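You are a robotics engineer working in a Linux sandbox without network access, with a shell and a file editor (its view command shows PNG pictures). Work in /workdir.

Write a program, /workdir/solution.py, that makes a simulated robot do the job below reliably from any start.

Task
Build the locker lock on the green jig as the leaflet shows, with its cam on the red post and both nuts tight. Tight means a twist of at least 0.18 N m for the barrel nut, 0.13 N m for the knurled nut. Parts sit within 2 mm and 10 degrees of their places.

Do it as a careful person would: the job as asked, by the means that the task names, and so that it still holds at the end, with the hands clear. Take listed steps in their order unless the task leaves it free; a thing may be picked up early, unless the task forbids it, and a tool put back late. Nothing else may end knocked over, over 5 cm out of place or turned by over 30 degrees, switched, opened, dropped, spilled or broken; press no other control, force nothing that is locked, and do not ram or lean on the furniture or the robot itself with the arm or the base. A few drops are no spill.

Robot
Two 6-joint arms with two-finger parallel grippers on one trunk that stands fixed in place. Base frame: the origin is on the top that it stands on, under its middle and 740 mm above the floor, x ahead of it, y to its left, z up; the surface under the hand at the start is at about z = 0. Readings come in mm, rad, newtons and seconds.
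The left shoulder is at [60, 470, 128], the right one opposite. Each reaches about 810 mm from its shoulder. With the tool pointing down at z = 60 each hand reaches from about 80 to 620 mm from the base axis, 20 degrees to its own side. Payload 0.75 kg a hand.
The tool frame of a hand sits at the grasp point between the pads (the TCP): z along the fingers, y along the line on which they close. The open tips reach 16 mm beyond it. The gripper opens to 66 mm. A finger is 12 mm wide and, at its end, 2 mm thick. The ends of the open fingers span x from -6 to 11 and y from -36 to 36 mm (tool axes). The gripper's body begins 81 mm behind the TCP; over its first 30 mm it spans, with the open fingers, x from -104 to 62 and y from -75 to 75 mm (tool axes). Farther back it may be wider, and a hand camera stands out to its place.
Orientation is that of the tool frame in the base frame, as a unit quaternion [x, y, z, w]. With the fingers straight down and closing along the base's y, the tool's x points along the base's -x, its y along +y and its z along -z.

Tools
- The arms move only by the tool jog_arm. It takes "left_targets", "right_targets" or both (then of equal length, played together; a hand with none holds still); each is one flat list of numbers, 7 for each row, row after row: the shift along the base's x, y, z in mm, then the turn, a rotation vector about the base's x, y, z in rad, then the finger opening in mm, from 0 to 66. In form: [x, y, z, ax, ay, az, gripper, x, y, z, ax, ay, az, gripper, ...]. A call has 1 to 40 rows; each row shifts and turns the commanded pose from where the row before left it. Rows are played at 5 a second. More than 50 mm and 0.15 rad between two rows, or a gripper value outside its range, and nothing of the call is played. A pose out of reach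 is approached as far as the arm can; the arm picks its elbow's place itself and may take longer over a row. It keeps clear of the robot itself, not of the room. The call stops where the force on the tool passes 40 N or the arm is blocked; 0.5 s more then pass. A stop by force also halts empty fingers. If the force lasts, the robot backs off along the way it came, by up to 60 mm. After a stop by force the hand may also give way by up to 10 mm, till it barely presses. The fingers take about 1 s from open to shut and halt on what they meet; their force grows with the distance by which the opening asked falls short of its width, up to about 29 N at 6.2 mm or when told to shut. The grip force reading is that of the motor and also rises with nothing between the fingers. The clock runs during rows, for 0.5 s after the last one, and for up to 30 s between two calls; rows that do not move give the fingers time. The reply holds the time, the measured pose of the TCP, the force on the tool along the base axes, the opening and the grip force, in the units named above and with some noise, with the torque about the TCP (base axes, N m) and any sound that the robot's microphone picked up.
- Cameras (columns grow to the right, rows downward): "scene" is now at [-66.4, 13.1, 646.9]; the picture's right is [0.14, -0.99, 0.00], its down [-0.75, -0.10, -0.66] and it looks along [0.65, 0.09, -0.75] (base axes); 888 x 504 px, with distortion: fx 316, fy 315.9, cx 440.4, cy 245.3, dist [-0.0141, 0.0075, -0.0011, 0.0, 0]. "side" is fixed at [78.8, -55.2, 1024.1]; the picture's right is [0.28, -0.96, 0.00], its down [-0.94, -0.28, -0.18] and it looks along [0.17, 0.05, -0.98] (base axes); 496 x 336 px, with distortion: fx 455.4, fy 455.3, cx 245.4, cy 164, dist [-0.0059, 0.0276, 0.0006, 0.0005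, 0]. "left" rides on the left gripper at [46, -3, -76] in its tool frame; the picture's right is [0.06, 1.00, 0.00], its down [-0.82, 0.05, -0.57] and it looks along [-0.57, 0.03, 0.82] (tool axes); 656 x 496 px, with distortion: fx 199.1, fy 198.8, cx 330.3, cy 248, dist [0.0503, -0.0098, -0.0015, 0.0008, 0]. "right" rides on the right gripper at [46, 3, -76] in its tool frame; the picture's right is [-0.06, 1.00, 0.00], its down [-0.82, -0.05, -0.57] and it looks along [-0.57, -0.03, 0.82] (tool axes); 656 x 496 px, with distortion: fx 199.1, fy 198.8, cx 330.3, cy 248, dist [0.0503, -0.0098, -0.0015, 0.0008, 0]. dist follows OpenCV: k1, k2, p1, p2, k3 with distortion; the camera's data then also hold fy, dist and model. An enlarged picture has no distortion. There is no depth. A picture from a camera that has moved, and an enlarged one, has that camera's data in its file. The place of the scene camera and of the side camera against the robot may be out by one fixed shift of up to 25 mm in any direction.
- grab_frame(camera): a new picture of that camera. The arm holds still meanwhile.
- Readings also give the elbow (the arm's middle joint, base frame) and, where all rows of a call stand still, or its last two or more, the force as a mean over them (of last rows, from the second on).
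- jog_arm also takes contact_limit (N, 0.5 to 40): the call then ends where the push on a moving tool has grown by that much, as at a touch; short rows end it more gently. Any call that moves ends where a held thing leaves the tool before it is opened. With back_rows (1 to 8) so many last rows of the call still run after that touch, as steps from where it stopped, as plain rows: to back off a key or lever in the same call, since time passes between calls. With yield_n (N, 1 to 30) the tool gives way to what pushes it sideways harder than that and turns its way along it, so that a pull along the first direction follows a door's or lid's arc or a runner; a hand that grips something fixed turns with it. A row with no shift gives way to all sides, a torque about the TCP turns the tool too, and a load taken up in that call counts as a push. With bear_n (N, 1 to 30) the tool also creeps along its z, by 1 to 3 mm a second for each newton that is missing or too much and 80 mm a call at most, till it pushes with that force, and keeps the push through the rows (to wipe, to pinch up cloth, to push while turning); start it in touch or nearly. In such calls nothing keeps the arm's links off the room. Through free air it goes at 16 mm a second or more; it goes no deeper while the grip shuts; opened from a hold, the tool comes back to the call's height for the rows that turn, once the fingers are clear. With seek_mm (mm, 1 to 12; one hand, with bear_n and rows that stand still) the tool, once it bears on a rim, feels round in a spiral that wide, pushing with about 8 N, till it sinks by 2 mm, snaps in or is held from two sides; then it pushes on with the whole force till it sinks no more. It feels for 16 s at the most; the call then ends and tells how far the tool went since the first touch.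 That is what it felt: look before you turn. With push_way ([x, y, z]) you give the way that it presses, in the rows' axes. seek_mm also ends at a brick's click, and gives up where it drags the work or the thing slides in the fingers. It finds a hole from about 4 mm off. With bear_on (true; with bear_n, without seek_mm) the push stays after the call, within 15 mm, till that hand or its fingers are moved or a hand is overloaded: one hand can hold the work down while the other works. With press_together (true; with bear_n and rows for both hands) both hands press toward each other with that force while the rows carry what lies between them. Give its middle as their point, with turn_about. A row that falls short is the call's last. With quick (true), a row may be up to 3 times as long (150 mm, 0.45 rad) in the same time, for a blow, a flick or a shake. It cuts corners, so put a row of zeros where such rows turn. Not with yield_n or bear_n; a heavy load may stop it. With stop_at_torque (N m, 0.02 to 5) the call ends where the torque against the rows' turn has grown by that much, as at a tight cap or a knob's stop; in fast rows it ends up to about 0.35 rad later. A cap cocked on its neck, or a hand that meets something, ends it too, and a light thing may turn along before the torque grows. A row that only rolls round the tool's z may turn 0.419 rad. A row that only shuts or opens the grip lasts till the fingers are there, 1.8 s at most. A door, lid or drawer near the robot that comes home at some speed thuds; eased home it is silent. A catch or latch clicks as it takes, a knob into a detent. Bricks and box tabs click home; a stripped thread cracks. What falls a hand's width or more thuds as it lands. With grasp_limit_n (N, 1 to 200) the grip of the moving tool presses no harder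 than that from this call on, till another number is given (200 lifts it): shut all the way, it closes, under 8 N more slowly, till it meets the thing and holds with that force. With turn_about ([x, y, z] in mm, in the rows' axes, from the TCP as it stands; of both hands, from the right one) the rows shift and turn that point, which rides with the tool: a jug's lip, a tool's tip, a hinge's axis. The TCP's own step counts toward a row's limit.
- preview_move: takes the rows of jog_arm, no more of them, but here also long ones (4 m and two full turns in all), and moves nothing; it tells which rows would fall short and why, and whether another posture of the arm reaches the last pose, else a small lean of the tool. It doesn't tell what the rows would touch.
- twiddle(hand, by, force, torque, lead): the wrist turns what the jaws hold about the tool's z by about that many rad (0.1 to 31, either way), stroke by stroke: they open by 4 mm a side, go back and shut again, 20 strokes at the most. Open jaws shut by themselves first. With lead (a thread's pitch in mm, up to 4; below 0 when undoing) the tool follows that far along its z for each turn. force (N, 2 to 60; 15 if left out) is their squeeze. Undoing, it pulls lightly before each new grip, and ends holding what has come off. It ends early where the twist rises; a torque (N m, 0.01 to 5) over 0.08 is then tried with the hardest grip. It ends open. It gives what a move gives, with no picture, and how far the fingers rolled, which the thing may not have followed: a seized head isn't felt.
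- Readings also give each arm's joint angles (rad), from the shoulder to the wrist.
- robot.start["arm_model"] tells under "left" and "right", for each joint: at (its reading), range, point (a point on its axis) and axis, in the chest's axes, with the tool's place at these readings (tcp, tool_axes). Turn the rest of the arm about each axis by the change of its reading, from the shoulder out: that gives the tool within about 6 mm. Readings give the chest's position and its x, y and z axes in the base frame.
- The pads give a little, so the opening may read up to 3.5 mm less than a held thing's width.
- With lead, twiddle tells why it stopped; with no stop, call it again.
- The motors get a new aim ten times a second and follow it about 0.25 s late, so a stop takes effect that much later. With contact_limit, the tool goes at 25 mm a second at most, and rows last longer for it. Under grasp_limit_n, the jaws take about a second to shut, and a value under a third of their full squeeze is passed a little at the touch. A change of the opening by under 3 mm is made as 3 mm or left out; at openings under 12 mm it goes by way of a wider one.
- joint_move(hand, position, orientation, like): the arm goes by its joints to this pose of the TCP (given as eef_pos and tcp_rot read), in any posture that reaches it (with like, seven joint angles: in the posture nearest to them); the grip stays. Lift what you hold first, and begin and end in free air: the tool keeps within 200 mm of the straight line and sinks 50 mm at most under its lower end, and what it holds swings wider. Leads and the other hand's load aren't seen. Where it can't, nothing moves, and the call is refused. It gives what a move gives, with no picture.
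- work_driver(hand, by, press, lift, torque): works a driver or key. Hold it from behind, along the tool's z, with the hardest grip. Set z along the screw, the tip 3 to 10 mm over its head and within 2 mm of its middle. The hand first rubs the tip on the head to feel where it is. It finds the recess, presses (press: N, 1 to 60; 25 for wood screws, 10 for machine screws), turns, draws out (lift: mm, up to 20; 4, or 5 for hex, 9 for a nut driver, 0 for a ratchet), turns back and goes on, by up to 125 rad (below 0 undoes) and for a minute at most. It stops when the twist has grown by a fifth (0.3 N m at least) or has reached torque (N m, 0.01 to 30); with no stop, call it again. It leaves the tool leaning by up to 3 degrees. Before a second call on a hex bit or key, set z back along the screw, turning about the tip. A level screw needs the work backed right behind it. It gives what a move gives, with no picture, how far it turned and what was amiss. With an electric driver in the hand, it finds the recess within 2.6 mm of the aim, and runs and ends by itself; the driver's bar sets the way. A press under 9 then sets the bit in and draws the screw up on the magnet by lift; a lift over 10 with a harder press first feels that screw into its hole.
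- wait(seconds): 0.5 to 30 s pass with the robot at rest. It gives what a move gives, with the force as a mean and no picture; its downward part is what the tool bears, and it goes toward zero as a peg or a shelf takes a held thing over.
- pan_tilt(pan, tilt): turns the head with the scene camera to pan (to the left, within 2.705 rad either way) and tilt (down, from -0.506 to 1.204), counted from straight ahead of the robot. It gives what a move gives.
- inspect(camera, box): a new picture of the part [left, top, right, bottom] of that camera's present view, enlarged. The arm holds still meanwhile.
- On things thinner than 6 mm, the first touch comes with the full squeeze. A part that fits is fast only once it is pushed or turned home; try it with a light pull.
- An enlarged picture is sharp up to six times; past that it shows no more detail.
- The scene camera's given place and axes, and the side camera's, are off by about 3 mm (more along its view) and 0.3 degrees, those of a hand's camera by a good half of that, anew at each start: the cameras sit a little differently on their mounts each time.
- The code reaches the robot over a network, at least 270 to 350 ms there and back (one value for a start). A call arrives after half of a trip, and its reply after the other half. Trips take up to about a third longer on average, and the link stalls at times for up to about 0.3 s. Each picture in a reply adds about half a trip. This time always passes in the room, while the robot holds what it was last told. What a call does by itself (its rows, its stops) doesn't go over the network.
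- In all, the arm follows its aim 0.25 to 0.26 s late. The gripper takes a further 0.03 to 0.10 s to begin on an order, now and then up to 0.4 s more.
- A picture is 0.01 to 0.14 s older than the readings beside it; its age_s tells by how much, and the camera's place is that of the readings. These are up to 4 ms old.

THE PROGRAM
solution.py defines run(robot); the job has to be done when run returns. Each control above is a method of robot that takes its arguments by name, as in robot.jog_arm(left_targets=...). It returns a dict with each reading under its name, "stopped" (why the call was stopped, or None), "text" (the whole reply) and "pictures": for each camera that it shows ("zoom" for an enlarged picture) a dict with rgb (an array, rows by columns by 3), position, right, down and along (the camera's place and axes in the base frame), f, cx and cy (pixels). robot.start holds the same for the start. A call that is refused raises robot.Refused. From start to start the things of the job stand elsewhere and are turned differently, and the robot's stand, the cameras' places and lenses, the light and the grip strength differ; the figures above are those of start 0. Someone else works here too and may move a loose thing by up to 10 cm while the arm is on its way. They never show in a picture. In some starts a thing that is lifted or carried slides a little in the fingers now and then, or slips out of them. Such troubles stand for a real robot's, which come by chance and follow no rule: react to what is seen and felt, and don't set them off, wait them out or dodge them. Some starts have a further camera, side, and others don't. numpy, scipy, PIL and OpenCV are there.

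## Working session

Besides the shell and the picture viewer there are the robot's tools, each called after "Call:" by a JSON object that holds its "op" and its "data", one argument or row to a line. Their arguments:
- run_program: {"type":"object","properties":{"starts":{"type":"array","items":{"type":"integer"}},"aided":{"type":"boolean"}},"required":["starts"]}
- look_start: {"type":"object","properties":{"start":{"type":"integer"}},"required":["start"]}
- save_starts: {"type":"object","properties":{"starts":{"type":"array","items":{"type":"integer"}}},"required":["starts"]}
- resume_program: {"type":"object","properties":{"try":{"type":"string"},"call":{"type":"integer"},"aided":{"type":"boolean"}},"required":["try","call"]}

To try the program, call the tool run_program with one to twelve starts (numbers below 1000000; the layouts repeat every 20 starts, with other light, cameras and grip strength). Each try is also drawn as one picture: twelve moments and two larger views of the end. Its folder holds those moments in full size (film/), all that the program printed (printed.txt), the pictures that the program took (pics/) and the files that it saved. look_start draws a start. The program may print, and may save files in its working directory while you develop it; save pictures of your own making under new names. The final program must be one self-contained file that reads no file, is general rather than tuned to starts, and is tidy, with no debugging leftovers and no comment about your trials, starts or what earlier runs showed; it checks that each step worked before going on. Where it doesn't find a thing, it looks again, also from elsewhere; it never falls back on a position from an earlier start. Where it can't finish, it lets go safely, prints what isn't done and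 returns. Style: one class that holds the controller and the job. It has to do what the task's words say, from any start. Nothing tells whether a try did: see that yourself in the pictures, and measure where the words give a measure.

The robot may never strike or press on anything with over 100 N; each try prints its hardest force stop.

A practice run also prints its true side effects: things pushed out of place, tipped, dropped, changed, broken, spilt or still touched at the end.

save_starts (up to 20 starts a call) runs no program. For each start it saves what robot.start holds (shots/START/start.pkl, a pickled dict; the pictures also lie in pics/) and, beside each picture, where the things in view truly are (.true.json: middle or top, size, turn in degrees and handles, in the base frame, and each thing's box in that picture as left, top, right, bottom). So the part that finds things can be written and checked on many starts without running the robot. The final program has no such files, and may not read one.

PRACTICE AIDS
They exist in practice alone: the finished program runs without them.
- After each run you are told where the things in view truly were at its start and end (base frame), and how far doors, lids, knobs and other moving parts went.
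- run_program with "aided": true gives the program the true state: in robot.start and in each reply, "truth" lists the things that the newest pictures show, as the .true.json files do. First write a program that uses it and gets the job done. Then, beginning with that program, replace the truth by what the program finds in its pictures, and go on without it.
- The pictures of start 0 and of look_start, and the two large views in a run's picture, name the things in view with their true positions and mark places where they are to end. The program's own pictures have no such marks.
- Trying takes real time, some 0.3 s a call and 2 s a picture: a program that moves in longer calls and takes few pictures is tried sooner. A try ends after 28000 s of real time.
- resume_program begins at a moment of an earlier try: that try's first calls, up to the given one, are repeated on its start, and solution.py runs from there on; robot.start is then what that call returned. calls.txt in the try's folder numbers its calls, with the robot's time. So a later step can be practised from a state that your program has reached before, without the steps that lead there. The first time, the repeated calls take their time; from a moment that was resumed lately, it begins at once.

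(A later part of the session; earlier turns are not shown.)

```bash
cd /workdir; cat src/e_class.py src/f_plan.py
```

```text
# ---------------------------------------------------------------- the job

HOVER = 42  # how far back from a grip the hand looks and waits
STUD = 63.1  # the height of the lock's top
ABOVE = 73  # the height at which a part is brought over the lock
SEATED = 1.4  # how far from its seat a part that sits right may seem
PADS = 3.5  # how much less than a held part's width the opening may read
ROLL_FRICTION = 0.05  # the wrist's own share of a torque reading, in N m
TURN_WEIGHT = np.repeat([1, 60], 3)  # makes one measure, in mm, of a shift and a turn


class LockBuilder:
    """Controls both arms and builds the lock.

    Poses are in the jig's frame unless said otherwise. A step that goes wrong raises RuntimeError.
    """

    def __init__(self, robot):
        self.robot = robot
        self.cameras = {name: make_view(picture) for name, picture in robot.start["pictures"].items()}
        self.head, self.scene_base = self.cameras["scene"].frame, np.eye(4)
        self.arms = [self.make_arm(hand) for hand in ("left", "right")]
        self.room, self.stand, self.leaflets, self.boards, self.stands = [], [], [], [], []
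        self.lying, self.fitted = {}, []
        self.fitter, self.upset, self.tried, self.mistaken = None, False, [], []
        self.read(robot.start)
        for arm in self.arms:
            arm.command = arm.reading
            arm.mount = arm.given_mount = inv(arm.reading) @ self.cameras[arm.hand].frame

    def make_arm(self, hand):
        return Record(hand=hand, side=1 if hand == "left" else -1, chain=make_chain(self.robot.start, hand),
                      base=np.eye(4), offsets=np.zeros(6), bias=np.zeros(6), opening=66.0,
                      sightings=[], tips=[], table=np.zeros(2), part=None, grip=np.eye(4), parked=False)

    # ------------------------------------------------------------ moving

    def read(self, reply):
        for arm in self.arms:
            turn = Rotation.from_quat(reply[arm.hand + "_tcp_rot"]).as_rotvec()
            arm.reading = pose(reply[arm.hand + "_eef_pos"], turn)
            joints = np.array(reply[arm.hand + "_joint angles"])[JOINTS]
            frame, rates = forward(arm.chain, joints)
            trust = rates.T / np.repeat([0.06, 0.0008], 3) ** 2
            arm.joints = joints + np.linalg.solve(trust @ rates + np.eye(6) / 0.0006 ** 2,
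                                                  trust @ gap(frame, arm.reading))
            arm.width = reply[arm.hand + "_grip_width"]
        return reply

    def tool(self, arm, joints=None):
        """Where the tool truly is at the present readings, or at the given ones."""
        return arm.base @ forward(arm.chain, (arm.joints if joints is None else joints) + arm.offsets)[0]

    def rates(self, arm, tip):
        rates = forward(arm.chain, arm.joints + arm.offsets, tip)[1]
        return np.kron(np.eye(2), arm.base[:3, :3]) @ rates

    def solve(self, arm, target):
        """The readings at which the tool truly is at the target, or None if it is out of reach."""
        chain, target = arm.chain, inv(arm.base) @ target
        before, after = chain.tool[:3, 3] - chain.points[WAIST], target[:3, 3] - chain.points[WAIST]
        swing = np.arctan2(np.cross(before, after) @ chain.axes[WAIST], before[:2] @ after[:2])
        joints = np.array([chain.zero[WAIST] + swing, 0.3, 1.6, 0, 1.2, 0])
        joints[ROLL] = arm.side * yaw_of(inv(target) @ forward(chain, joints)[0])
        joints = inverse(chain, target, joints)
        missed = norm(gap(forward(chain, joints)[0], target))
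        joints = wrap(joints - arm.offsets)
        inside = (joints > chain.limits[:, 0] + 0.06) & (joints < chain.limits[:, 1] - 0.06)
        return joints if missed < 0.01 and inside.all() and joints[ELBOW] > 0.3 and joints[WRIST] > 0.2 else None

    def jog(self, arm, steps, **options):
        """Plays steps of the commanded pose and keeps track of it."""
        rows = [value for step in steps for value in (*step.tolist(), arm.opening)]
        reply = self.read(self.robot.jog_arm(**{arm.hand + "_targets": rows}, **options))
        if said(reply): dbg('SAID', said(reply))  #D
        stopped = reply["stopped"] or ("out of reach" if "out of reach" in reply["text"] else "")
        arm.parked = False
        for step in steps:
            arm.command = moved(arm.command, step)
        if stopped:
            arm.command = forward(arm.chain, self.aim(arm, arm.joints))[0]
        if arm.part and ("left the tool" in stopped or arm.width < arm.part.width - PADS):
            part, arm.part = arm.part, None
            raise RuntimeError(f"the {part.name} slipped out of the fingers")
        if stopped and "torque grew" not in stopped:
            raise RuntimeError(f"the {arm.hand} arm did not get there: {stopped}")
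        return reply

    def play(self, arm, aims, **options):
        """Sends the arm through these commanded joint angles."""
        steps, command = [], arm.command
        for aim in aims:
            step = gap(command, forward(arm.chain, aim)[0])
            count = int(max(norm(step[:3]) / 48, norm(step[3:]) / 0.145)) + 1
            for _ in range(count):
                steps.append(np.r_[(step[:3] / count).round(1), (step[3:] / count).round(3)])
                command = moved(command, steps[-1])
        for first in range(0, len(steps), 40):
            self.jog(arm, steps[first:first + 40], **options)

    def roll(self, arm, angle, pace=0.4, **options):
        """Rolls the tool about its own axis."""
        count = min(int(abs(angle) / pace) + 1, 40)
        step = np.r_[0, 0, 0, arm.command[:3, 2] * angle / count].round(4)
        return self.jog(arm, [step] * count, **options)

    def reset_command(self, arm):
        """Gives the arm, in free air, a command that is known: the one that keeps it where it is."""
        aim = self.aim(arm, arm.joints)
        arm.command = forward(arm.chain, aim)[0]
        self.read(self.robot.joint_move(hand=arm.hand, position=arm.command[:3, 3].tolist(),
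                                        orientation=Rotation.from_matrix(arm.command[:3, :3]).as_quat().tolist(),
                                        like=np.insert(aim, 2, 0).tolist()))

    def aim(self, arm, joints, change=0):
        """The command that, against sag and friction, brings the joints there by this change or holds them."""
        wrist = apply(forward(arm.chain, joints)[0], (0, 0, -200)) - arm.chain.points[SHOULDER]
        sag = np.array([0, norm(wrist[:2]) * 4.7e-5, 0.0095, 0, 0, 0])
        return joints - sag + arm.bias + np.sign(change) * FRICTION

    def learn(self, arm, goal, gain):
        """Corrects the commands by how far the joints have come to rest from their goal."""
        arm.bias = np.clip(arm.bias + gain * np.clip(goal - arm.joints, -0.006, 0.006), -0.02, 0.02)

    def route(self, arm, goals, pace):
        """Joint angles along straight lines through the postures, at most pace mm apart."""
        if any(goal is None for goal in goals):
            raise RuntimeError(f"a pose is out of the {arm.hand} arm's reach")
        path = []
        for start, end in zip([arm.joints, *goals], goals):
            first, last = forward(arm.chain, start)[0], forward(arm.chain, end)[0]
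            turn = np.abs(end - start)[[WAIST, FOREARM, ROLL]].sum()
            count = int(max(norm((last - first)[:3, 3]) / pace, turn / 0.12, norm((last - first)[:3, 2]) / 0.06)) + 1
            for share in np.arange(1, count + 1) / count:
                joints = start + share * (end - start)
                frame = forward(arm.chain, joints)[0]
                frame[:3, 3] = first[:3, 3] + share * (last - first)[:3, 3]
                path.append(inverse(arm.chain, frame, joints))
        return path

    def follow(self, arm, path):
        ways, aims = np.zeros(6), []
        for before, joints in zip([arm.joints, *path], path):
            ways = np.clip(ways + joints - before, -0.003, 0.003)
            aims.append(self.aim(arm, joints, np.fix(ways / 0.002)))
        self.play(arm, aims + aims[-1:] * 2)
        self.learn(arm, path[-1], 0.1)
        dbg('  glide', len(aims), d6(gap(self.tool(arm, path[-1]), self.tool(arm))), (arm.bias * 1000).round())  #D

    def glide(self, arm, *targets, pace=20):
        """Moves the tool along straight lines through the poses."""
        self.follow(arm, self.route(arm, [self.solve(arm, target) for target in targets], pace))

    def correction(self, arm, target, tip, slack=0.25):
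        """The change of as few joints as will do that brings the tip frame to the target."""
        error, rates = gap(self.tool(arm) @ tip, target), self.rates(arm, tip)
        if norm(error * TURN_WEIGHT) > 45:
            raise RuntimeError(f"the {arm.hand} hand is far from where it should be")
        change = np.linalg.solve(rates, error)
        rest = [joint for joint in (ELBOW, FOREARM) if abs(change[joint]) < 0.016]
        used = [WAIST, SHOULDER, WRIST, ROLL]
        instead = np.linalg.solve(rates[[0, 1, 2, 5]][:, used], rates[[0, 1, 2, 5]][:, rest] @ change[rest])
        if np.abs(instead).max() < 0.045:
            change[used] += instead
            change[rest] = 0
        effects = np.abs(change) * np.maximum(norm(rates[:3].T), 30) * (1, 0.5, 1, 1, 1, 1)
        return np.where(effects > slack, change, 0)

    def steer(self, arm, target, tip=np.eye(4), slack=0.5):
        """Nudges the joints in free air till the tip frame, which rides with the tool, is at the target."""
        for attempt in range(8):
            error = gap(self.tool(arm) @ tip, target)
            if max(norm(error[:2]), abs(error[2]) / 1.5, 25 * norm(error[3:])) < slack * (1 + attempt / 10):
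                break
            change = self.correction(arm, target, tip)
            goal = arm.joints + change
            self.play(arm, [self.aim(arm, goal, change)])
            self.learn(arm, goal, 0.15)
            dbg('  steer', (change * 1000).round(), ((arm.joints - goal) * 1000).round(), d6(gap(target, self.tool(arm) @ tip)))  #D

    def sink(self, arm, target, tip=np.eye(4)):
        """Lowers the tip frame in small steps to the target, or till something bears it."""
        stalls = 0
        while (height := (self.tool(arm) @ tip - target)[2, 3]) > 0.5 and stalls < 2:
            step = min(height + 0.3, 2.0 + stalls)
            change = self.correction(arm, rise(height - step) @ target, tip)
            self.play(arm, [self.aim(arm, arm.joints + change, change)])
            stalls = stalls + 1 if (self.tool(arm) @ tip - target)[2, 3] > height - 0.35 else 0
            dbg('  sink', (change * 1000).round(), d6(gap(target, self.tool(arm) @ tip)), self.robot.last[arm.hand + '_force'][2])  #D

    def set_jaws(self, arm, opening, **options):
        arm.opening = float(np.clip(opening, 0, 66))
        self.play(arm, [self.aim(arm, arm.joints)] * (4 if opening else 7), **options)

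    # ------------------------------------------------------------ keeping clear

    def loose(self, but=None):
        return [(part.model, self.lying[part.name]) for part in PARTS if part.name in self.lying and part is not but]

    def lock(self, but=None):
        return [(JIG, np.eye(4))] + [thing for part, thing in zip(PARTS, self.fitted) if part is not but]

    def obstacles(self, but=None):
        return self.room + self.stand + self.leaflets + self.boards + self.stands + self.lock() + self.loose(but)

    def shoulder(self, arm):
        return apply(arm.base, arm.chain.points[SHOULDER])

    def crowding(self, arm, postures, points=((0, 0, -60),), room=5.0):
        """How near the arm comes to things in these postures: a cost, and the least distance to spare.

        The points, in the tool frame, stand for the fingers and what they hold, and should have that much room.
        """
        shoulder, tips, links, own = self.shoulder(arm), [], [], []
        for joints in postures:
            tool = self.tool(arm, joints)
            hand, wrist = apply(tool, HAND_POINTS), apply(tool, (0, 0, -200))
            out = unit((wrist - shoulder) * (1, 1, 0))
            upper = np.sin(joints[SHOULDER]) * out + np.cos(joints[SHOULDER]) * UP
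            elbow = shoulder + 300 * upper - 20 * out
            corners = elbow + np.outer((-50, 50), np.cross(UP, out))
            tips.append(apply(tool, points))
            links.append(np.vstack([hand, corners, np.linspace(wrist, elbow, 8)[:6]]))
            own.append(norm(hand - shoulder - np.outer(((hand - shoulder) @ upper).clip(0, 300), upper)) - 50)
        things = self.obstacles()
        tips = distance(things, np.array(tips))
        links = np.hstack([distance(things, np.array(links)) - np.r_[[6] * (len(HAND_POINTS) + 2), [45] * 6], own])
        costs = (np.maximum(room - tips, 0) ** 2).sum(1) / room ** 2 + np.maximum(15 - links.min(1), 0) ** 2 / 40
        return costs.max(), min(tips.min(), links.min())

    def permitted(self, arm, postures):
        """Whether the robot, which keeps well off its own body, lets the arm take these postures."""
        hands = np.array([apply(self.tool(arm, joints), [*HAND_POINTS, UP]) for joints in postures])
        if distance(self.stand, hands).min() > 70:
            return True
        vias = [self.via(arm, joints, 110, (280, 280)) for joints in (arm.joints, postures[0])]
        far = np.abs(postures[0] - arm.joints).max() > 0.2 and all(via is not None for via in vias)
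        lead = np.linspace(*vias, 4) if far else []
        postures = [*lead, *postures[::len(postures) // 30 + 1]]
        frames = [arm.command] + [forward(arm.chain, joints)[0] for joints in postures]
        rows = [value for pair in zip(frames, frames[1:]) for value in (*gap(*pair).tolist(), arm.opening)]
        text = self.robot.preview_move(**{arm.hand + "_targets": rows})["text"]
        if 'short' in text: dbg('PREVIEW', len(lead), len(postures), text[:200])  #D
        return not any(f"row {row}: the arm would meet the robot" in text for row in range(len(lead) + 1, len(frames)))

    def reachable(self, arm, target):
        joints = self.solve(arm, target)
        return joints is not None and self.crowding(arm, [joints])[1] > -2 and self.permitted(arm, [joints])

    def via(self, arm, joints, height, radii):
        """A posture near this one with the tool straight down, at least that high, and between the radii."""
        shoulder, place = self.shoulder(arm) * (1, 1, 0), self.tool(arm, joints)[:3, 3]
        out = place * (1, 1, 0) - shoulder
        place = shoulder + unit(out) * np.clip(norm(out), *radii) + max(place[2], height) * UP
        result = self.solve(arm, pose(place, (0, 0, np.arctan2(out[1], out[0]))) @ DOWN)
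        return None if result is None else np.r_[result[:ROLL], joints[ROLL]]

    def travel(self, arm, target):
        """Takes the tool to the target on the lowest clear way: straight, or on an arc about the waist."""
        if arm.parked:
            self.reset_command(arm)
        goal, points = self.solve(arm, target), finger_points(max(arm.opening, arm.width))[::3]
        if arm.part:
            points = np.vstack([points, apply(arm.grip, arm.part.points)])
        ways = []
        for height, radii in ((0, None), (65, (230, 560)), (110, (280, 550)), (110, (280, 330)), (170, (280, 520)),
                              (170, (280, 330))):
            vias = [self.via(arm, joints, height, radii) for joints in (arm.joints, goal)] if radii else []
            if all(via is not None for via in vias):
                path = self.route(arm, [*(np.linspace(*vias, 5) if vias else ()), goal], 30)
                cost, spare = self.crowding(arm, path, points, 12.0)
                ways.append((cost + 30 * (not self.permitted(arm, path)), spare, path))
                if ways[-1][0] <= self.crowding(arm, [arm.joints, goal], points, 12.0)[0] + 0.05:
                    break
        cost, spare, path = min(ways, key=lambda way: way[0])
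        dbg('  travel', arm.hand, len(ways), cost, spare)  #D
        if spare < min(self.crowding(arm, [arm.joints], points)[1], 0) - 8:
            raise RuntimeError(f"the {arm.hand} arm has no clear way")
        self.follow(arm, path)

    def park(self, *arms):
        for arm in arms:
            if not arm.parked:
                self.travel(arm, arm.base @ pose((345, 470 * arm.side, 175)) @ DOWN)
                arm.parked = True

    def make_way(self, arm):
        self.park(*(other for other in self.arms if other is not arm))

    # ------------------------------------------------------------ seeing

    def view(self, arm, points):
        """An enlarged picture of the points, from the arm's hand camera or, with no arm, the scene camera."""
        camera = arm.hand if arm else "scene"
        whole = self.cameras[camera]
        whole.frame = self.tool(arm) @ arm.mount if arm else self.scene_base @ self.head
        pixels = np.clip(project(whole, points), 0, whole.size)
        half = whole.size / 2 * max((np.ptp(pixels, axis=0) / whole.size).max(), 1 / 4 if arm else 1 / 6)
        middle = np.clip((pixels.min(0) + pixels.max(0)) / 2, half, whole.size - half)
        box = np.r_[middle - half, middle + half].round(2).tolist()
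        view = make_view(self.robot.inspect(camera=camera, box=box)["pictures"]["zoom"])
        view.frame = whole.frame
        return view

    def overview(self, arm, low, high):
        """A top view of the table between two corners, made of four enlarged pictures."""
        xs, ys = np.linspace(low, high, 3).T
        return top_view([self.view(arm, [(x, y, 0) for x in xs[i:i + 2] for y in ys[j:j + 2]])
                         for i in (1, 0) for j in (0, 1)], low, high)

    def screens(self, arm, but=None):
        """What may stand between a camera and the thing that it looks for."""
        things = self.lock(but) + self.loose(but)
        if arm:
            things += [(FINGERS[side], self.tool(arm) @ pose((0, side * arm.width / 2, 0))) for side in (-1, 1)]
        return things

    def turn_head(self, pan, tilt):
        self.read(self.robot.pan_tilt(pan=pan, tilt=tilt))
        self.head = make_view(self.robot.grab_frame(camera="scene")["pictures"]["scene"]).frame

    def find_jig(self):
        """Finds the jig by its red post, and makes its frame the one that counts."""
        for pan, tilt in ((0, 1.1), (0.45, 1.0), (-0.45, 1.0)):
            self.turn_head(pan, tilt)
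            top = self.overview(None, (0, -400), (600, 400))
            red = likeness(tints(top.image, top.table), (1.0, 0.0)) * top.seen
            for pixel, _ in peaks(cv2.GaussianBlur(red, (0, 0), 5), 12, 25):
                post = on_level(top, pixel, 35)
                guesses = [pose(post) @ spin(turn * DEG) @ pose((-48, 0, -35)) for turn in range(0, 360, 6)]
                found = search(self.view(None, around(post, 110)), JIG, guesses, 25, (20, 20, 20, 1e-4, 1e-4, 0.1),
                               shrink=4)
                dbg('jig', show(found.pose), found.score)  #D
                if found.score > 0.45:
                    self.scene_base = inv(found.pose)
                    for arm in self.arms:
                        arm.base = rise(found.pose[2, 3]) @ self.scene_base
                    return
        raise RuntimeError("the jig is nowhere to be seen")

    def furnish(self):
        """Places the robot's stand and the bounds of the bench: its top, its sides, and the stock at its back."""
        left, right = (self.shoulder(arm) * (1, 1, 0) for arm in self.arms)
        base = pose((left + right) / 2, (0, 0, np.arctan2(right[0] - left[0], left[1] - right[1]))) @ pose((-60, 0, 0))
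        self.stand = [(model, base @ frame) for model, frame in STAND]
        self.room = [(BLOCK, np.eye(4)), (BLOCK, pose((1295, 0, 135))),
                     (BLOCK, pose((0, max(left[1] + 125, 605), 0), (np.pi / 2, 0, 0))),
                     (BLOCK, pose((0, min(right[1] - 175, -655), 0), (-np.pi / 2, 0, 0)))]

    def find_leaflet(self):
        view = self.view(None, [(x, y, z) for x, z in ((90, 0), (330, 270)) for y in (-340, 340)])
        guesses = [pose((x, y, 0), (0, 0, turn * DEG)) @ LEAFLET_LEAN
                   for x in (130, 170, 210) for y in (-80, 0, 80) for turn in range(-18, 19, 3)]
        found = search(view, LEAFLET, guesses, 60, (20, 20, 10, 0.01, 0.02, 0.05), shrink=3, tries=10)
        self.leaflets = [(LEAFLET, found.pose)] if found.score > 0.45 else []
        dbg('leaflet', found.score, show(found.pose))  #D

    def find_boards(self, top):
        self.boards = []
        wood = likeness(tints(top.image, top.table), (0.19, -0.12)) * open_ground(top, self.leaflets + self.stand, [])
        for pixel, height in peaks(cv2.GaussianBlur(wood.astype(np.float32), (0, 0), 30), 3, 130):
            middle = on_level(top, pixel, 10) * (1, 1, 0)
            found = search(top, BOARD, [pose(middle, (0, 0, turn * DEG)) for turn in range(0, 180, 3)], 60,
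                           (9, 9, 0.1, 1e-4, 1e-4, 0.1))
            dbg('board', height, found.score, show(found.pose))  #D
            if found.score > 0.45:
                self.boards.append((BOARD, found.pose))

    def sight_jig(self, arm):
        view, fingers = self.view(arm, around((5, 0, 10), 95)), self.screens(arm)[1:]
        spread = (15, 15, 15, 0.1, 0.1, 0.1)
        found = search(view, JIG, [spin(turn * DEG) for turn in range(-12, 13, 4)], 45, spread, fingers, shrink=4)
        found = fit(view, JIG, found.pose, spread, fingers, (12, 6, 3, 2))
        dbg('sight', arm.hand, show(found.pose), found.score)  #D
        if found.score > 0.42:
            arm.sightings.append((arm.joints, inv(view.frame) @ found.pose))
            tips = search(view, FINGERTIPS, [self.tool(arm)], 8, (3, 3, 3, 1e-4, 1e-4, 1e-4))
            dbg('sight tips', tips.score, d6(gap(self.tool(arm), tips.pose))[:3])  #D
            if tips.score > 0.65:
                arm.tips.append((inv(view.frame) @ tips.pose)[:3, 3])
            arm.table = np.median(tints(view.image[::6, ::6], 0), (0, 1))
            self.adjust(arm)

    def adjust(self, arm):
        """Finds the joints' offsets, the camera's mount and the arm's base from how it saw jig and fingers."""
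        doubts = np.array([1e-5, 0.004, 0.004, 0.05, 0.05, 0.05, 2.5, 2.5, 2.5, 0.002, 0.002, 0.002])

        def misfit(values):
            arm.offsets, arm.mount = values[:6], moved(arm.given_mount, values[6:12])
            arm.base = pose((*values[12:14], 0), (0, 0, values[14]))
            errors = [gap(np.eye(4), self.tool(arm, joints) @ arm.mount @ seen) for joints, seen in arm.sightings]
            tips = apply(arm.mount, np.median(arm.tips, 0)) / (0.15, 0.15, 0.25) if arm.tips else []
            return np.r_[(errors / np.repeat([0.2, 0.003], 3)).ravel(), tips, values[:12] / doubts]

        misfit(least_squares(misfit, np.r_[np.zeros(12), arm.base[:2, 3], yaw_of(arm.base)], method="lm").x)

    def calibrate(self, arm):
        """Looks at the jig from several postures to learn where the hand truly is."""
        self.make_way(arm)
        side, arm.sightings, arm.opening = arm.side, [], 66.0
        stations = [pose((0, 70 * side, 125)), pose((0, 0, 110), (-0.3 * side, 0.2, 0)), rise(90),
                    rise(85) @ spin(-1.4 * side), rise(90) @ spin(-2.6 * side)]
        for station in stations + [pose((-20, 35 * side, 0)) @ station for station in stations]:
            if len(arm.sightings) < 5 and self.reachable(arm, station @ DOWN):
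                self.travel(arm, station @ DOWN)
                self.sight_jig(arm)
        dbg('calibrated', arm.hand, len(arm.sightings), arm.offsets * 1000, d6(gap(arm.given_mount, arm.mount)), show(arm.base))  #D
        if len(arm.sightings) < 3:
            raise RuntimeError(f"the {arm.hand} hand's camera does not see the jig")

    def support(self, view, point):
        """Where the line of sight through the point meets the table or what stands on it."""
        spots = on_level(view, project(view, point), np.arange(60.5, -1, -1)[:, None])
        things = self.room[:1] + self.boards + self.stands + self.lock()
        return spots[np.argmax(distance(things, spots) < 0)] + UP / 2

    def settle(self, view, part, place):
        """The place, moved along the line of sight till the part rests on something."""
        points = apply(place, part.points)
        lowest = points[:, 2].min()
        foot = np.r_[points[points[:, 2] < lowest + 3, :2].mean(0), lowest]
        height = self.support(view, foot)[2]
        height += part.stand if abs(height - BOARD.height) < 1 else 0
        return pose(on_level(view, project(view, foot), height) - foot) @ place

    def find_part(self, arm, top, part, least):
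        """Looks closely at the places of the top view that look most like the part.

        A fit needs the least score; on the jig, where much is hidden, a little less. A place that has proved
        wrong before counts for less.
        """
        mask = open_ground(top, self.leaflets + self.stand + self.loose(), self.boards + self.lock())
        fits, highest = [Record(score=0.0)], 0.0
        for pixel, height in peaks(promise_of(top, part.tint, mask), 8, int(1.5 * part.size)):
            highest = max(highest, height)
            if height < 0.012 or (best(fits).score > 0.5 and (height < 0.4 * highest or len(fits) > 3)):
                break
            guess = self.settle(top, part, pose(on_level(top, pixel, 10) - part.middle))
            view = self.view(arm, around(apply(guess, part.middle), 2 * part.size + 10))
            found = recognise(view, part, guess, part.size + 4, self.screens(arm) + self.boards, unsure=1.5)
            like = tint_match(view, part, found.pose, top.table)
            place, score = self.settle(view, part, found.pose), found.score * (0.5 + 0.5 * like)
            middle = apply(place, part.middle)
            misses = sum(norm((middle - spot)[:2]) < 12 for spot in self.mistaken)
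            enough = score > least + 0.04 * min(misses, 3) - 0.08 * (beyond(JIG.prisms[0].shape, middle) < 0)
            fits.append(Record(pose=place, score=score * enough * 0.7 ** misses))
            dbg('  cand', part.name, f'{height:.3f}', found.score, like, off(self, part, fits[-1].pose))  #D
        if best(fits).score:
            self.lying[part.name] = best(fits).pose
        dbg('found', part.name, best(fits).score, off(self, part, best(fits).pose) if part.name in self.lying else 'NOTHING')  #D

    def find_parts(self, arm, top, known=()):
        """Looks for the loose parts that are not placed, those of a plain colour last. Known ones must fit well."""
        for part in sorted(PARTS[len(self.fitted):], key=lambda part: (norm(part.tint) < 0.3, -part.width)):
            if part.name not in self.lying:
                self.find_part(arm, top, part, 0.55 if part.name in known else 0.36)
        snap('top', top, self.loose() + self.boards + self.leaflets + self.stand)  #D

    def survey(self):
        """Finds the loose things anew with the scene camera. Those that it cannot see keep their places."""
        self.park(*self.arms)
        known, self.lying = self.lying, {}
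        self.find_leaflet()
        top = self.overview(None, (-330, -520), (300, 500))
        self.find_boards(top)
        self.find_parts(None, top, known)
        self.lying = known | self.lying

    def locate(self, part):
        """Makes sure that the part's place is known. What the scene camera misses, the hands look for."""
        if part.name not in self.lying:
            self.survey()
        for arm in self.arms:
            stations = [(np.array([85, 45 * arm.side, 110]), 1.5)] + [
                (self.shoulder(arm) * (1, 1, 0) + radius * heading(-arm.side * swing) + 200 * UP, swing)
                for swing, radius in ((1.5, 290), (1.1, 440), (0.5, 300))]
            for place, swing in stations:
                station = pose(place, (0, 0, -arm.side * swing)) @ DOWN
                if part.name not in self.lying and self.reachable(arm, station):
                    self.make_way(arm)
                    arm.opening = 66.0
                    self.travel(arm, station)
                    self.find_parts(arm, self.overview(arm, place[:2] - 260, place[:2] + 260))
        if part.name not in self.lying:
            raise RuntimeError(f"the {part.name} is nowhere to be seen")
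```

```bash
cd /workdir; sed -n 1,330p src/g_job.py
```

```text
    # ------------------------------------------------------------ picking

    def look_for(self, arm, part):
        """Places the part anew by the hand camera, and with it the loose things close by."""
        place = self.lying.pop(part.name)
        middle = apply(place, part.middle)
        view = self.view(arm, around(middle, part.size + 24))
        found = recognise(view, part, place, 18, self.screens(arm) + self.boards, heights=(-8, 0, 8))
        points = apply(found.pose, part.points)
        self.boards = [(BOARD, self.sight_board(arm, frame, points)) for _, frame in self.boards]
        dbg('look', part.name, found.score, 'like', tint_match(view, part, found.pose, arm.table), 'rest', distance(self.obstacles(), points).min(), show(found.pose), d6(gap(place, found.pose))[:3], off(self, part, found.pose)); snap('look', view, [(part.model, found.pose)], self.screens(arm))  #D
        if (found.score * (0.7 + 0.3 * tint_match(view, part, found.pose, arm.table)) < 0.4
                or not -8 < distance(self.obstacles(), points).min() < 14):
            self.mistaken.append(middle)
            raise RuntimeError(f"the {part.name} is not where it was")
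        for other in PARTS:
            known = self.lying.get(other.name)
            if known is not None and distance([(other.model, known)], points).min() < 20:
                near = recognise(view, other, known, 6, self.screens(arm, other) + [(part.model, found.pose)], unsure=2)
                if near.score > 0.5 and norm(apply(near.pose - known, other.middle)) < 6:
                    self.lying[other.name] = near.pose
        self.lying[part.name] = found.pose

    def sight_board(self, arm, frame, points):
        """The board's pose, set right by the hand camera if the points lie low beside it."""
        if points[:, 2].min() < BOARD.height - 2 and distance([(BOARD, frame)], points).min() < 18:
            view = self.view(arm, apply(frame, BOARD.points))
            found = search(view, BOARD, [frame], 7, (5, 5, 0.5, 0.002, 0.002, 0.03), self.screens(arm))
            dbg('sight board', found.score, d6(gap(frame, found.pose))); snap('board', view, [(BOARD, found.pose)], self.screens(arm))  #D
            if found.score > 0.45:
                return found.pose
        return frame

    def look_again(self, arm, part, place, radius, spread):
        """The best fit of the part close to the place, in a new picture of the hand camera."""
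        view = self.view(arm, around(apply(place, part.middle), part.size + radius + 3))
        found = search(view, part.model, [place], radius, spread, self.screens(arm, part))
        snap('again', view, [(part.model, found.pose)], self.screens(arm))  #D
        if found.score < 0.55:
            found = best([found, recognise(view, part, place, radius + 3, self.screens(arm, part), (-4, 0, 4), 3.0)])
        dbg('again', part.name, found.score, show(found.pose), d6(gap(place, found.pose)))  #D
        return found

    def grasps(self, part, place):
        """The ways to grip the part, each with a cost that grows as it serves less well for fitting it."""
        rounds = np.arctan2(place[2, 1], place[2, 0]) * (tilt_of(place) > 0.06) + np.arange(24) * 15 * DEG
        turns = [(0, turn) for turn in (rounds if part.jaws is None else np.multiply(part.jaws, DEG))]
        if part.model is BARREL:
            turns += [(6, turn) for turn in rounds if abs(np.sin(turn)) > 0.7]
        for (cost, turn), pitch in product(turns, (0, 15, 28, 40, 50, 58, 65, 72, 85, 100, 120, 140, 160)):
            cost += pitch / 4 + 10 * (pitch > (0 if part.pitch else 32)) + 8 * (pitch > 72)
            for signed in {pitch, -pitch}:
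                grip = make_grip(part, turn, signed * DEG)
                lean = tilt_of(place @ inv(grip) @ DOWN) / DEG
                for extra, narrow in ((14, 0), (9, 1.5), (6, 4)) if lean < 52 else ():
                    yield Record(cost=cost + narrow + (lean / 30) ** 2, grip=grip, shift=np.zeros(3),
                                 openings=(part.width + extra, part.width))

    def drags(self, part, place):
        """The ways to draw the part into the open with the shut fingertips, set on it or into its hole."""
        things, points, middle = self.obstacles(part), apply(place, part.points), apply(place, part.middle)
        foot = np.r_[middle[:2], points[:, 2].min()]
        funnel = np.vstack([around(foot + up * UP, part.width / 2 + out, 16)
                            for up, out in ((11, 10), (20, 16), (30, 20), (45, 28), (95, 85))])
        shifts = np.vstack([around((0, 0, 0), length, 16) for length in (20, 32)])
        swept = points + 2 * UP + shifts[:, None, None] * np.linspace(0.2, 1, 5)[:, None, None]
        costs = (np.maximum(10 - distance(things, funnel + shifts[:, None]), 0).sum(1) / 15
                 + 3 * np.maximum(-distance(things, swept), 0).max((1, 2)))
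        leans = [np.zeros(3), *(lean for angle in (0.35, 0.65, 0.9) for lean in around((0, 0, 0), angle))]
        if part.model is BARREL and abs(place[2, 2]) > 0.6:
            middle = apply(place, (0, 0, part.model.height * (place[2, 2] > 0)))
        for spot in (middle, *around(middle, 0.35 * part.width, 6)):
            apart = norm((points - spot)[:, :2])
            top = points[apart < apart.min() + 5, 2].max()
            spot = np.r_[spot[:2], max(top - 3 - 1.5 * (apart.min() > 5), foot[2] - 0.5)]
            for lean, turn in product(leans, np.arange(8) * np.pi / 4):
                tool = pose(spot, lean) @ spin(turn) @ DOWN
                tool = tool @ pose((-3.3 + np.clip(20 * tool[2, 0], -4, 4), 0, -16))
                for k in np.argsort(costs)[:2]:
                    cost = costs[k] + 8 * norm(lean) + norm((spot - middle)[:2]) / 2
                    yield Record(cost=cost, grip=inv(tool) @ place, shift=shifts[k], openings=(0,))

    def choose(self, part, ways, arms, most):
        """The best way of taking hold of the part, with its arm; None if the lack of room adds most to its cost."""
        place, plan = self.lying[part.name], None
        things = [thing for thing in self.obstacles(part) if distance([thing], place[:3, 3]) < 130]
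        rest = distance(things, apply(place, part.points)).min()
        place = rise(-max(rest, -3) * (rest < 2.5)) @ place
        points = apply(place, part.points)
        floor = points[:, 2].min()

        def room(tools, fingers, lowest):
            """The fingers' distances from things. The floor is kept out by raising them to at least so high."""
            spots = np.array([apply(tool, fingers) for tool in tools])
            return distance(things, np.maximum(spots, (-np.inf, -np.inf, floor + lowest)))

        ways = sorted(ways(part, place), key=lambda way: way.cost)
        most += ways[0].cost if ways else 0
        for way in ways:
            if way.cost > most:
                break
            target = place @ inv(way.grip)
            fingers = finger_points(*way.openings)
            dig = floor - apply(target, fingers)[:, 2].min()
            cost = way.cost + 1.5 * max(dig + 1, 0)
            if dig > 4.4 or cost > most or room([target], fingers[::7], 1).min() < 0.3:
                continue
            frames = [target, target @ rise(-HOVER), pose(way.shift) @ target @ rise(0 if way.shift.any() else -20)]
            cost += (np.maximum(1 - room(frames, fingers, 5) / 5, 0) ** 2).sum(1).max()
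            for arm in arms if cost < most and room(frames, fingers, 1).min() > 0.3 else ():
                total = cost + self.effort(arm, frames, points, most - cost)
                if total < most:
                    most, plan = total, Record(**vars(way) | {"arm": arm, "cost": total})
        return plan

    def effort(self, arm, frames, points, most):
        """What it costs the arm to work at the first tool pose and from the second, and to see the points."""
        radius = norm((apply(frames[0], (0, 0, -200)) - self.shoulder(arm))[:2])
        cost = max(radius - 500, 220 - radius, 0) / 25 + 0.5 * arm.parked + sum(
            6 for other, tried in self.tried if other is arm and norm(gap(tried, frames[0]) * TURN_WEIGHT) < 20)
        postures = [self.solve(arm, frame) if cost < most else None for frame in frames]
        if any(joints is None for joints in postures):
            return np.inf
        near = norm((self.tool(arm) - frames[1])[:3, 3]) < 40
        cost += 1.6 * abs(postures[0][ROLL] - arm.joints[ROLL]) if near else 0.4 * abs(postures[0][ROLL])
        if cost < most:
            eye = (frames[0] @ rise(-20) @ arm.mount)[:3, 3]
            unseen = np.any([hidden(model, apply(inv(frame), points + UP), apply(inv(frame), eye), 0)
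                             for model, frame in self.lock()], 0).mean()
            crowding, spare = self.crowding(arm, postures)
            cost += 20 * unseen ** 2 + crowding + 10 * max(-spare, 0) if spare > -2 else np.inf
        deeper = postures[0] + 0.15 * (postures[0] - postures[1])
        return cost if cost < most and self.permitted(arm, [postures[1], deeper]) else np.inf

    def plan_pick(self, part, arms):
        """The best grip on the part or, where there is too little room or grips keep failing, the best drag."""
        bearable = 46 - 10 * len(self.tried)
        plan = (self.choose(part, self.grasps, arms, bearable) or self.choose(part, self.drags, arms, 60)
                or self.choose(part, self.grasps, arms, 150))
        if not plan:
            self.mistaken.append(apply(self.lying.pop(part.name), part.middle))
            raise RuntimeError(f"there is no room to get at the {part.name}")
        plan.target = self.lying[part.name] @ inv(plan.grip)
        dbg('plan', part.name, plan.arm.hand, plan.cost, 'open', plan.openings[0], 'pitch', tilt_of(plan.grip @ DOWN) / DEG, 'tool', show(plan.target @ DOWN), plan.shift if plan.shift.any() else '')  #D
        return plan

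    def way_out(self, arm):
        """The shift to the side that frees the part just gripped from under what is above it."""
        shifts = [np.zeros(3), *(shift for length in (5, 11, 20) for shift in around((0, 0, 0), length))]
        ways = np.array([[shift / 2 + 3 * UP] + [shift + up * UP for up in range(3, 38, 2)] for shift in shifts])
        points = apply(self.held(arm), arm.part.points)
        if distance(self.obstacles(), points + ways[0, :, None]).min() > 0.7:
            return shifts[0]
        points = np.vstack([points, apply(self.tool(arm), finger_points(arm.width)[::3])])
        rubs = np.maximum(1 - distance(self.obstacles(), points + ways[:, :, None]), 0).sum((1, 2))
        return shifts[np.argmin(rubs + 0.05 * norm(shifts))]

    def approach(self, part):
        """Brings the fingertips down to the part, looking on the way. Returns the plan for it."""
        plan = self.plan_pick(part, self.arms)
        arm = plan.arm
        self.make_way(arm)
        for _ in range(3):
            arm.opening = min(plan.openings[0] + 12, 66)
            self.travel(arm, plan.target @ rise(-HOVER))
            self.look_for(arm, part)
            plan = self.plan_pick(part, [arm])
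            if norm(gap(self.tool(arm), plan.target @ rise(-HOVER)) * TURN_WEIGHT) < 25:
                break
        self.tried.append((arm, plan.target))
        arm.opening, place = plan.openings[0], self.lying[part.name]
        self.glide(arm, plan.target @ rise(3 - HOVER), plan.target @ rise(-11), pace=10)
        lean = 0.05 if tilt_of(place) > 0.06 else 0.003
        found = self.look_again(arm, part, place, 3, (2, 2, 1.5, lean, lean, 0.05))
        seen = found.pose @ spin(self.idle_turn(part, inv(found.pose) @ place))
        shift = apply(seen - place, part.middle)
        if found.score > 0.35 and norm(shift) < 5:
            place = self.lying[part.name] = seen if norm(gap(place, seen)[3:]) < 0.2 else pose(shift) @ place
        elif arm.opening:
            raise RuntimeError(f"the {part.name} has moved")
        self.steer(arm, rise(4) @ place @ inv(plan.grip) @ rise(0 if arm.opening else -3), slack=1.0)
        self.sink(arm, place @ inv(plan.grip))
        return plan

    def pick(self, part):
        """Picks the part up, first drawing it into the open if need be. Returns the arm that holds it."""
        for _ in range(5):
            self.locate(part)
            plan = self.approach(part)
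            arm, place = plan.arm, self.lying[part.name]
            if not plan.shift.any():
                break
            self.glide(arm, pose(plan.shift) @ place @ inv(plan.grip), pace=3)
            self.glide(arm, self.tool(arm) @ rise(-HOVER), pace=8)
            self.lying[part.name], self.tried = pose(0.6 * plan.shift) @ place, self.tried[-1:]
        else:
            raise RuntimeError(f"the {part.name} does not come into the open")
        self.set_jaws(arm, 0, grasp_limit_n=200)
        dbg('width', arm.width, d6(gap(plan.grip, inv(self.tool(arm)) @ place)))  #D
        if not part.width - PADS < arm.width < np.ptp(apply(plan.grip, part.points)[:, 1]) + 2.5:
            raise RuntimeError(f"the jaws missed the {part.name}")
        arm.part, arm.grip = part, inv(self.tool(arm)) @ self.lying.pop(part.name)
        arm.grip[1, 3] = plan.grip[1, 3]
        aside = pose(self.way_out(arm) + UP) @ self.tool(arm)
        dbg('aside', (aside - self.tool(arm))[:3, 3])  #D
        self.glide(arm, aside, rise(HOVER - 5) @ aside, pace=8)
        if part.stand and abs(place[2, 3] - BOARD.height - part.stand) < 2:
            self.stands.append((part.model, rise(-part.model.height - 1) @ place))
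        self.check_grip(arm)
        self.tried = []
        return arm

    def idle_turn(self, part, frame):
        """The turn about the part's axis that is nearest to the frame's and leaves the part looking the same."""
        return yaw_of(frame) - (wrap(yaw_of(frame), part.period) if part.period else 0)

    def held(self, arm):
        return self.tool(arm) @ arm.grip

    def check_grip(self, arm):
        """Finds how the part now lies in the fingers."""
        part, place = arm.part, self.held(arm)
        found = self.look_again(arm, part, place, 5, (2, 2, 1.5, 0.08, 0.08, 0.08))
        if found.score < 0.35:
            raise RuntimeError(f"the {part.name} cannot be made out in the fingers")
        arm.grip = inv(self.tool(arm)) @ found.pose @ spin(self.idle_turn(part, inv(found.pose) @ place))

    def release(self, arm):
        """Lets go, draws back a little, and returns where the part was."""
        place, arm.part = self.held(arm), None
        self.set_jaws(arm, arm.width + 12)
        self.glide(arm, self.tool(arm) @ rise(-10), pace=5)
        return place

    def resting_poses(self, arm):
        """Tool poses, with their costs, that put the held part down on a free place: upright, or else on its side."""
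        part, shoulder, things = arm.part, self.shoulder(arm), self.obstacles()[1:]
        spots = lattice((-200, 200), (-420, 420), (5, 5))[::2]
        radii = norm((spots - shoulder)[:, :2])
        costs = (np.maximum(75 - distance(things, spots), 0) / 4 + np.maximum(np.abs(radii - 310) - 40, 0) / 20
                 + np.maximum(shoulder[0] - 60 - spots[:, 0], 0) / 10 + norm(spots - self.held(arm)[:3, 3]) / 150)
        costs += sum(20 * (norm((spots - tried[:3, 3])[:, :2]) < 60) for _, tried in self.tried)
        upright = np.arctan2(-arm.grip[0, 2], -arm.grip[2, 2])
        topple = np.arctan2(part.points[:, 1].max(), part.middle[2]) / DEG
        tilts = [(15 * share, share * topple) for share in (0, 0.23, 0.46, 0.7)] + [(30, 100), (33, 115)]
        for _ in range(5):
            spot = np.argmin(costs)
            for cost, tilt in tilts:
                lean = np.sign(upright) * tilt * DEG - upright
                for turn in np.arange(12) * 30 * DEG if abs(lean) < 56 * DEG else ():
                    tool = spin(turn) @ DOWN @ pose(turn=(0, lean, 0))
                    lowest = apply(tool, np.vstack([apply(arm.grip, part.points), finger_points(arm.width)]))[:, 2].min()
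                    shift = (spots[spot] - apply(tool @ arm.grip, part.middle)) * (1, 1, 0) - lowest * UP
                    outward = (tool @ arm.grip)[:2, 2] @ (spots[spot] - shoulder)[:2] / radii[spot]
                    yield costs[spot] + cost - 3 * outward * (tilt > 90), pose(shift) @ tool
            costs[norm(spots - spots[spot]) < 60] += 50

    def set_down(self, arm):
        """Puts the held part on the table, where it can be gripped better."""
        part, least, target = arm.part, np.inf, None
        for cost, tool in sorted(self.resting_poses(arm), key=lambda option: option[0]):
            if cost > least:
                break
            postures = [self.solve(arm, frame) for frame in (rise(2.5) @ tool, rise(HOVER) @ tool, tool @ rise(-HOVER))]
            if all(joints is not None for joints in postures):
                crowding, spare = self.crowding(arm, postures, finger_points(arm.width + 12), 2.0)
                cost += crowding + 0.3 * np.abs(postures[0] - arm.joints).sum()
                if spare > 0 and cost < least and self.permitted(arm, postures):
                    least, target = cost, tool
        if target is None:
            raise RuntimeError(f"there is no place to put the {part.name} down")
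        dbg('setdown', least, show(target @ DOWN), 'part', show(target @ arm.grip))  #D
        self.tried.append((arm, target))
        self.travel(arm, rise(HOVER) @ target)
        self.glide(arm, rise(6) @ target, pace=7)
        self.sink(arm, rise(-1) @ target)
        self.tried = []
        found = self.look_again(arm, part, self.release(arm), 10, (2, 2, 3, 0.05, 0.05, 0.08))
        self.glide(arm, self.tool(arm) @ rise(10 - HOVER), pace=10)
        if found.score > 0.45:
            self.lying[part.name] = found.pose

    # ------------------------------------------------------------ fitting

    def stroke_range(self, arm, part):
        """The widest range of wrist turns, counted in the sense that tightens, that is free over the lock."""
        joints = self.solve(arm, rise(part.seat + part.pinch[2] + part.reach[2]) @ DOWN)
        if joints is None:
            raise RuntimeError(f"the lock is out of the {arm.hand} arm's reach")
        runs = [[]]
        for turn in np.linspace(-2.8, 2.8, 29):
            postures = [np.r_[joints[:ROLL], -arm.side * turn]]
            if self.crowding(arm, postures)[1] > 3 and self.permitted(arm, postures):
                runs[-1].append(turn)
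            else:
                runs.append([])
        turns = max(runs, key=len)
        if len(turns) < 10:
            raise RuntimeError(f"there is no room to turn the {part.name}")
        return turns[0], turns[-1]

    def plan_fit(self, arm):
        """The held part's place in the lock, turned as suits the arm best; None if this grip will not do."""
        part, pitch = arm.part, tilt_of(arm.grip @ DOWN)
        centred = pitch < 4 * DEG and norm(arm.grip[:2, 3]) < 1.6
        if pitch > 32 * DEG or arm.width > part.width + 2 or part.pitch and not centred:
            return None
        roll = -arm.side * (self.stroke_range(arm, part)[0] + 0.5) if part.pitch else 0
        least, result = np.inf, None
        for turn in np.arange(0, 359 * DEG, part.period or 30 * DEG):
            target = rise(part.seat) @ spin(turn)
            postures = [self.solve(arm, rise(up) @ target @ inv(arm.grip)) for up in (4, ABOVE - part.seat)]
            if all(joints is not None for joints in postures):
                crowding, spare = self.crowding(arm, postures, finger_points(part.width + 6), 2.0)
                cost = crowding + abs(postures[0][ROLL] - roll)
                if spare > -1 and cost < least and self.permitted(arm, postures):
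                    least, result = cost, target
        return result

    def sight_lock(self, arm, target):
        """The target, set right by what the hand camera sees of the lock from beside the held part."""
        part = arm.part
        over = rise(ABOVE - part.seat) @ target @ inv(arm.grip)
        aside = [pose(over[:3, :2] @ (-15, side * (part.width / 2 + 12)) * (1, 1, 0)) @ over for side in (-1, 1)]
        aside.sort(key=lambda frame: norm(frame[:3, 3] - self.shoulder(arm)))
        self.travel(arm, next((frame for frame in aside if self.reachable(arm, frame)), over))
        screens = self.screens(arm) + [(part.model, self.held(arm))]
        model, place = screens[min(len(self.fitted), 2 if part.model is PLATE else 1)]
        screens = [thing for thing in screens if thing[0] is not model]
        view = self.view(arm, around((0, 0, 48), 25) if self.fitted else around((0, 0, 28), 55))
```

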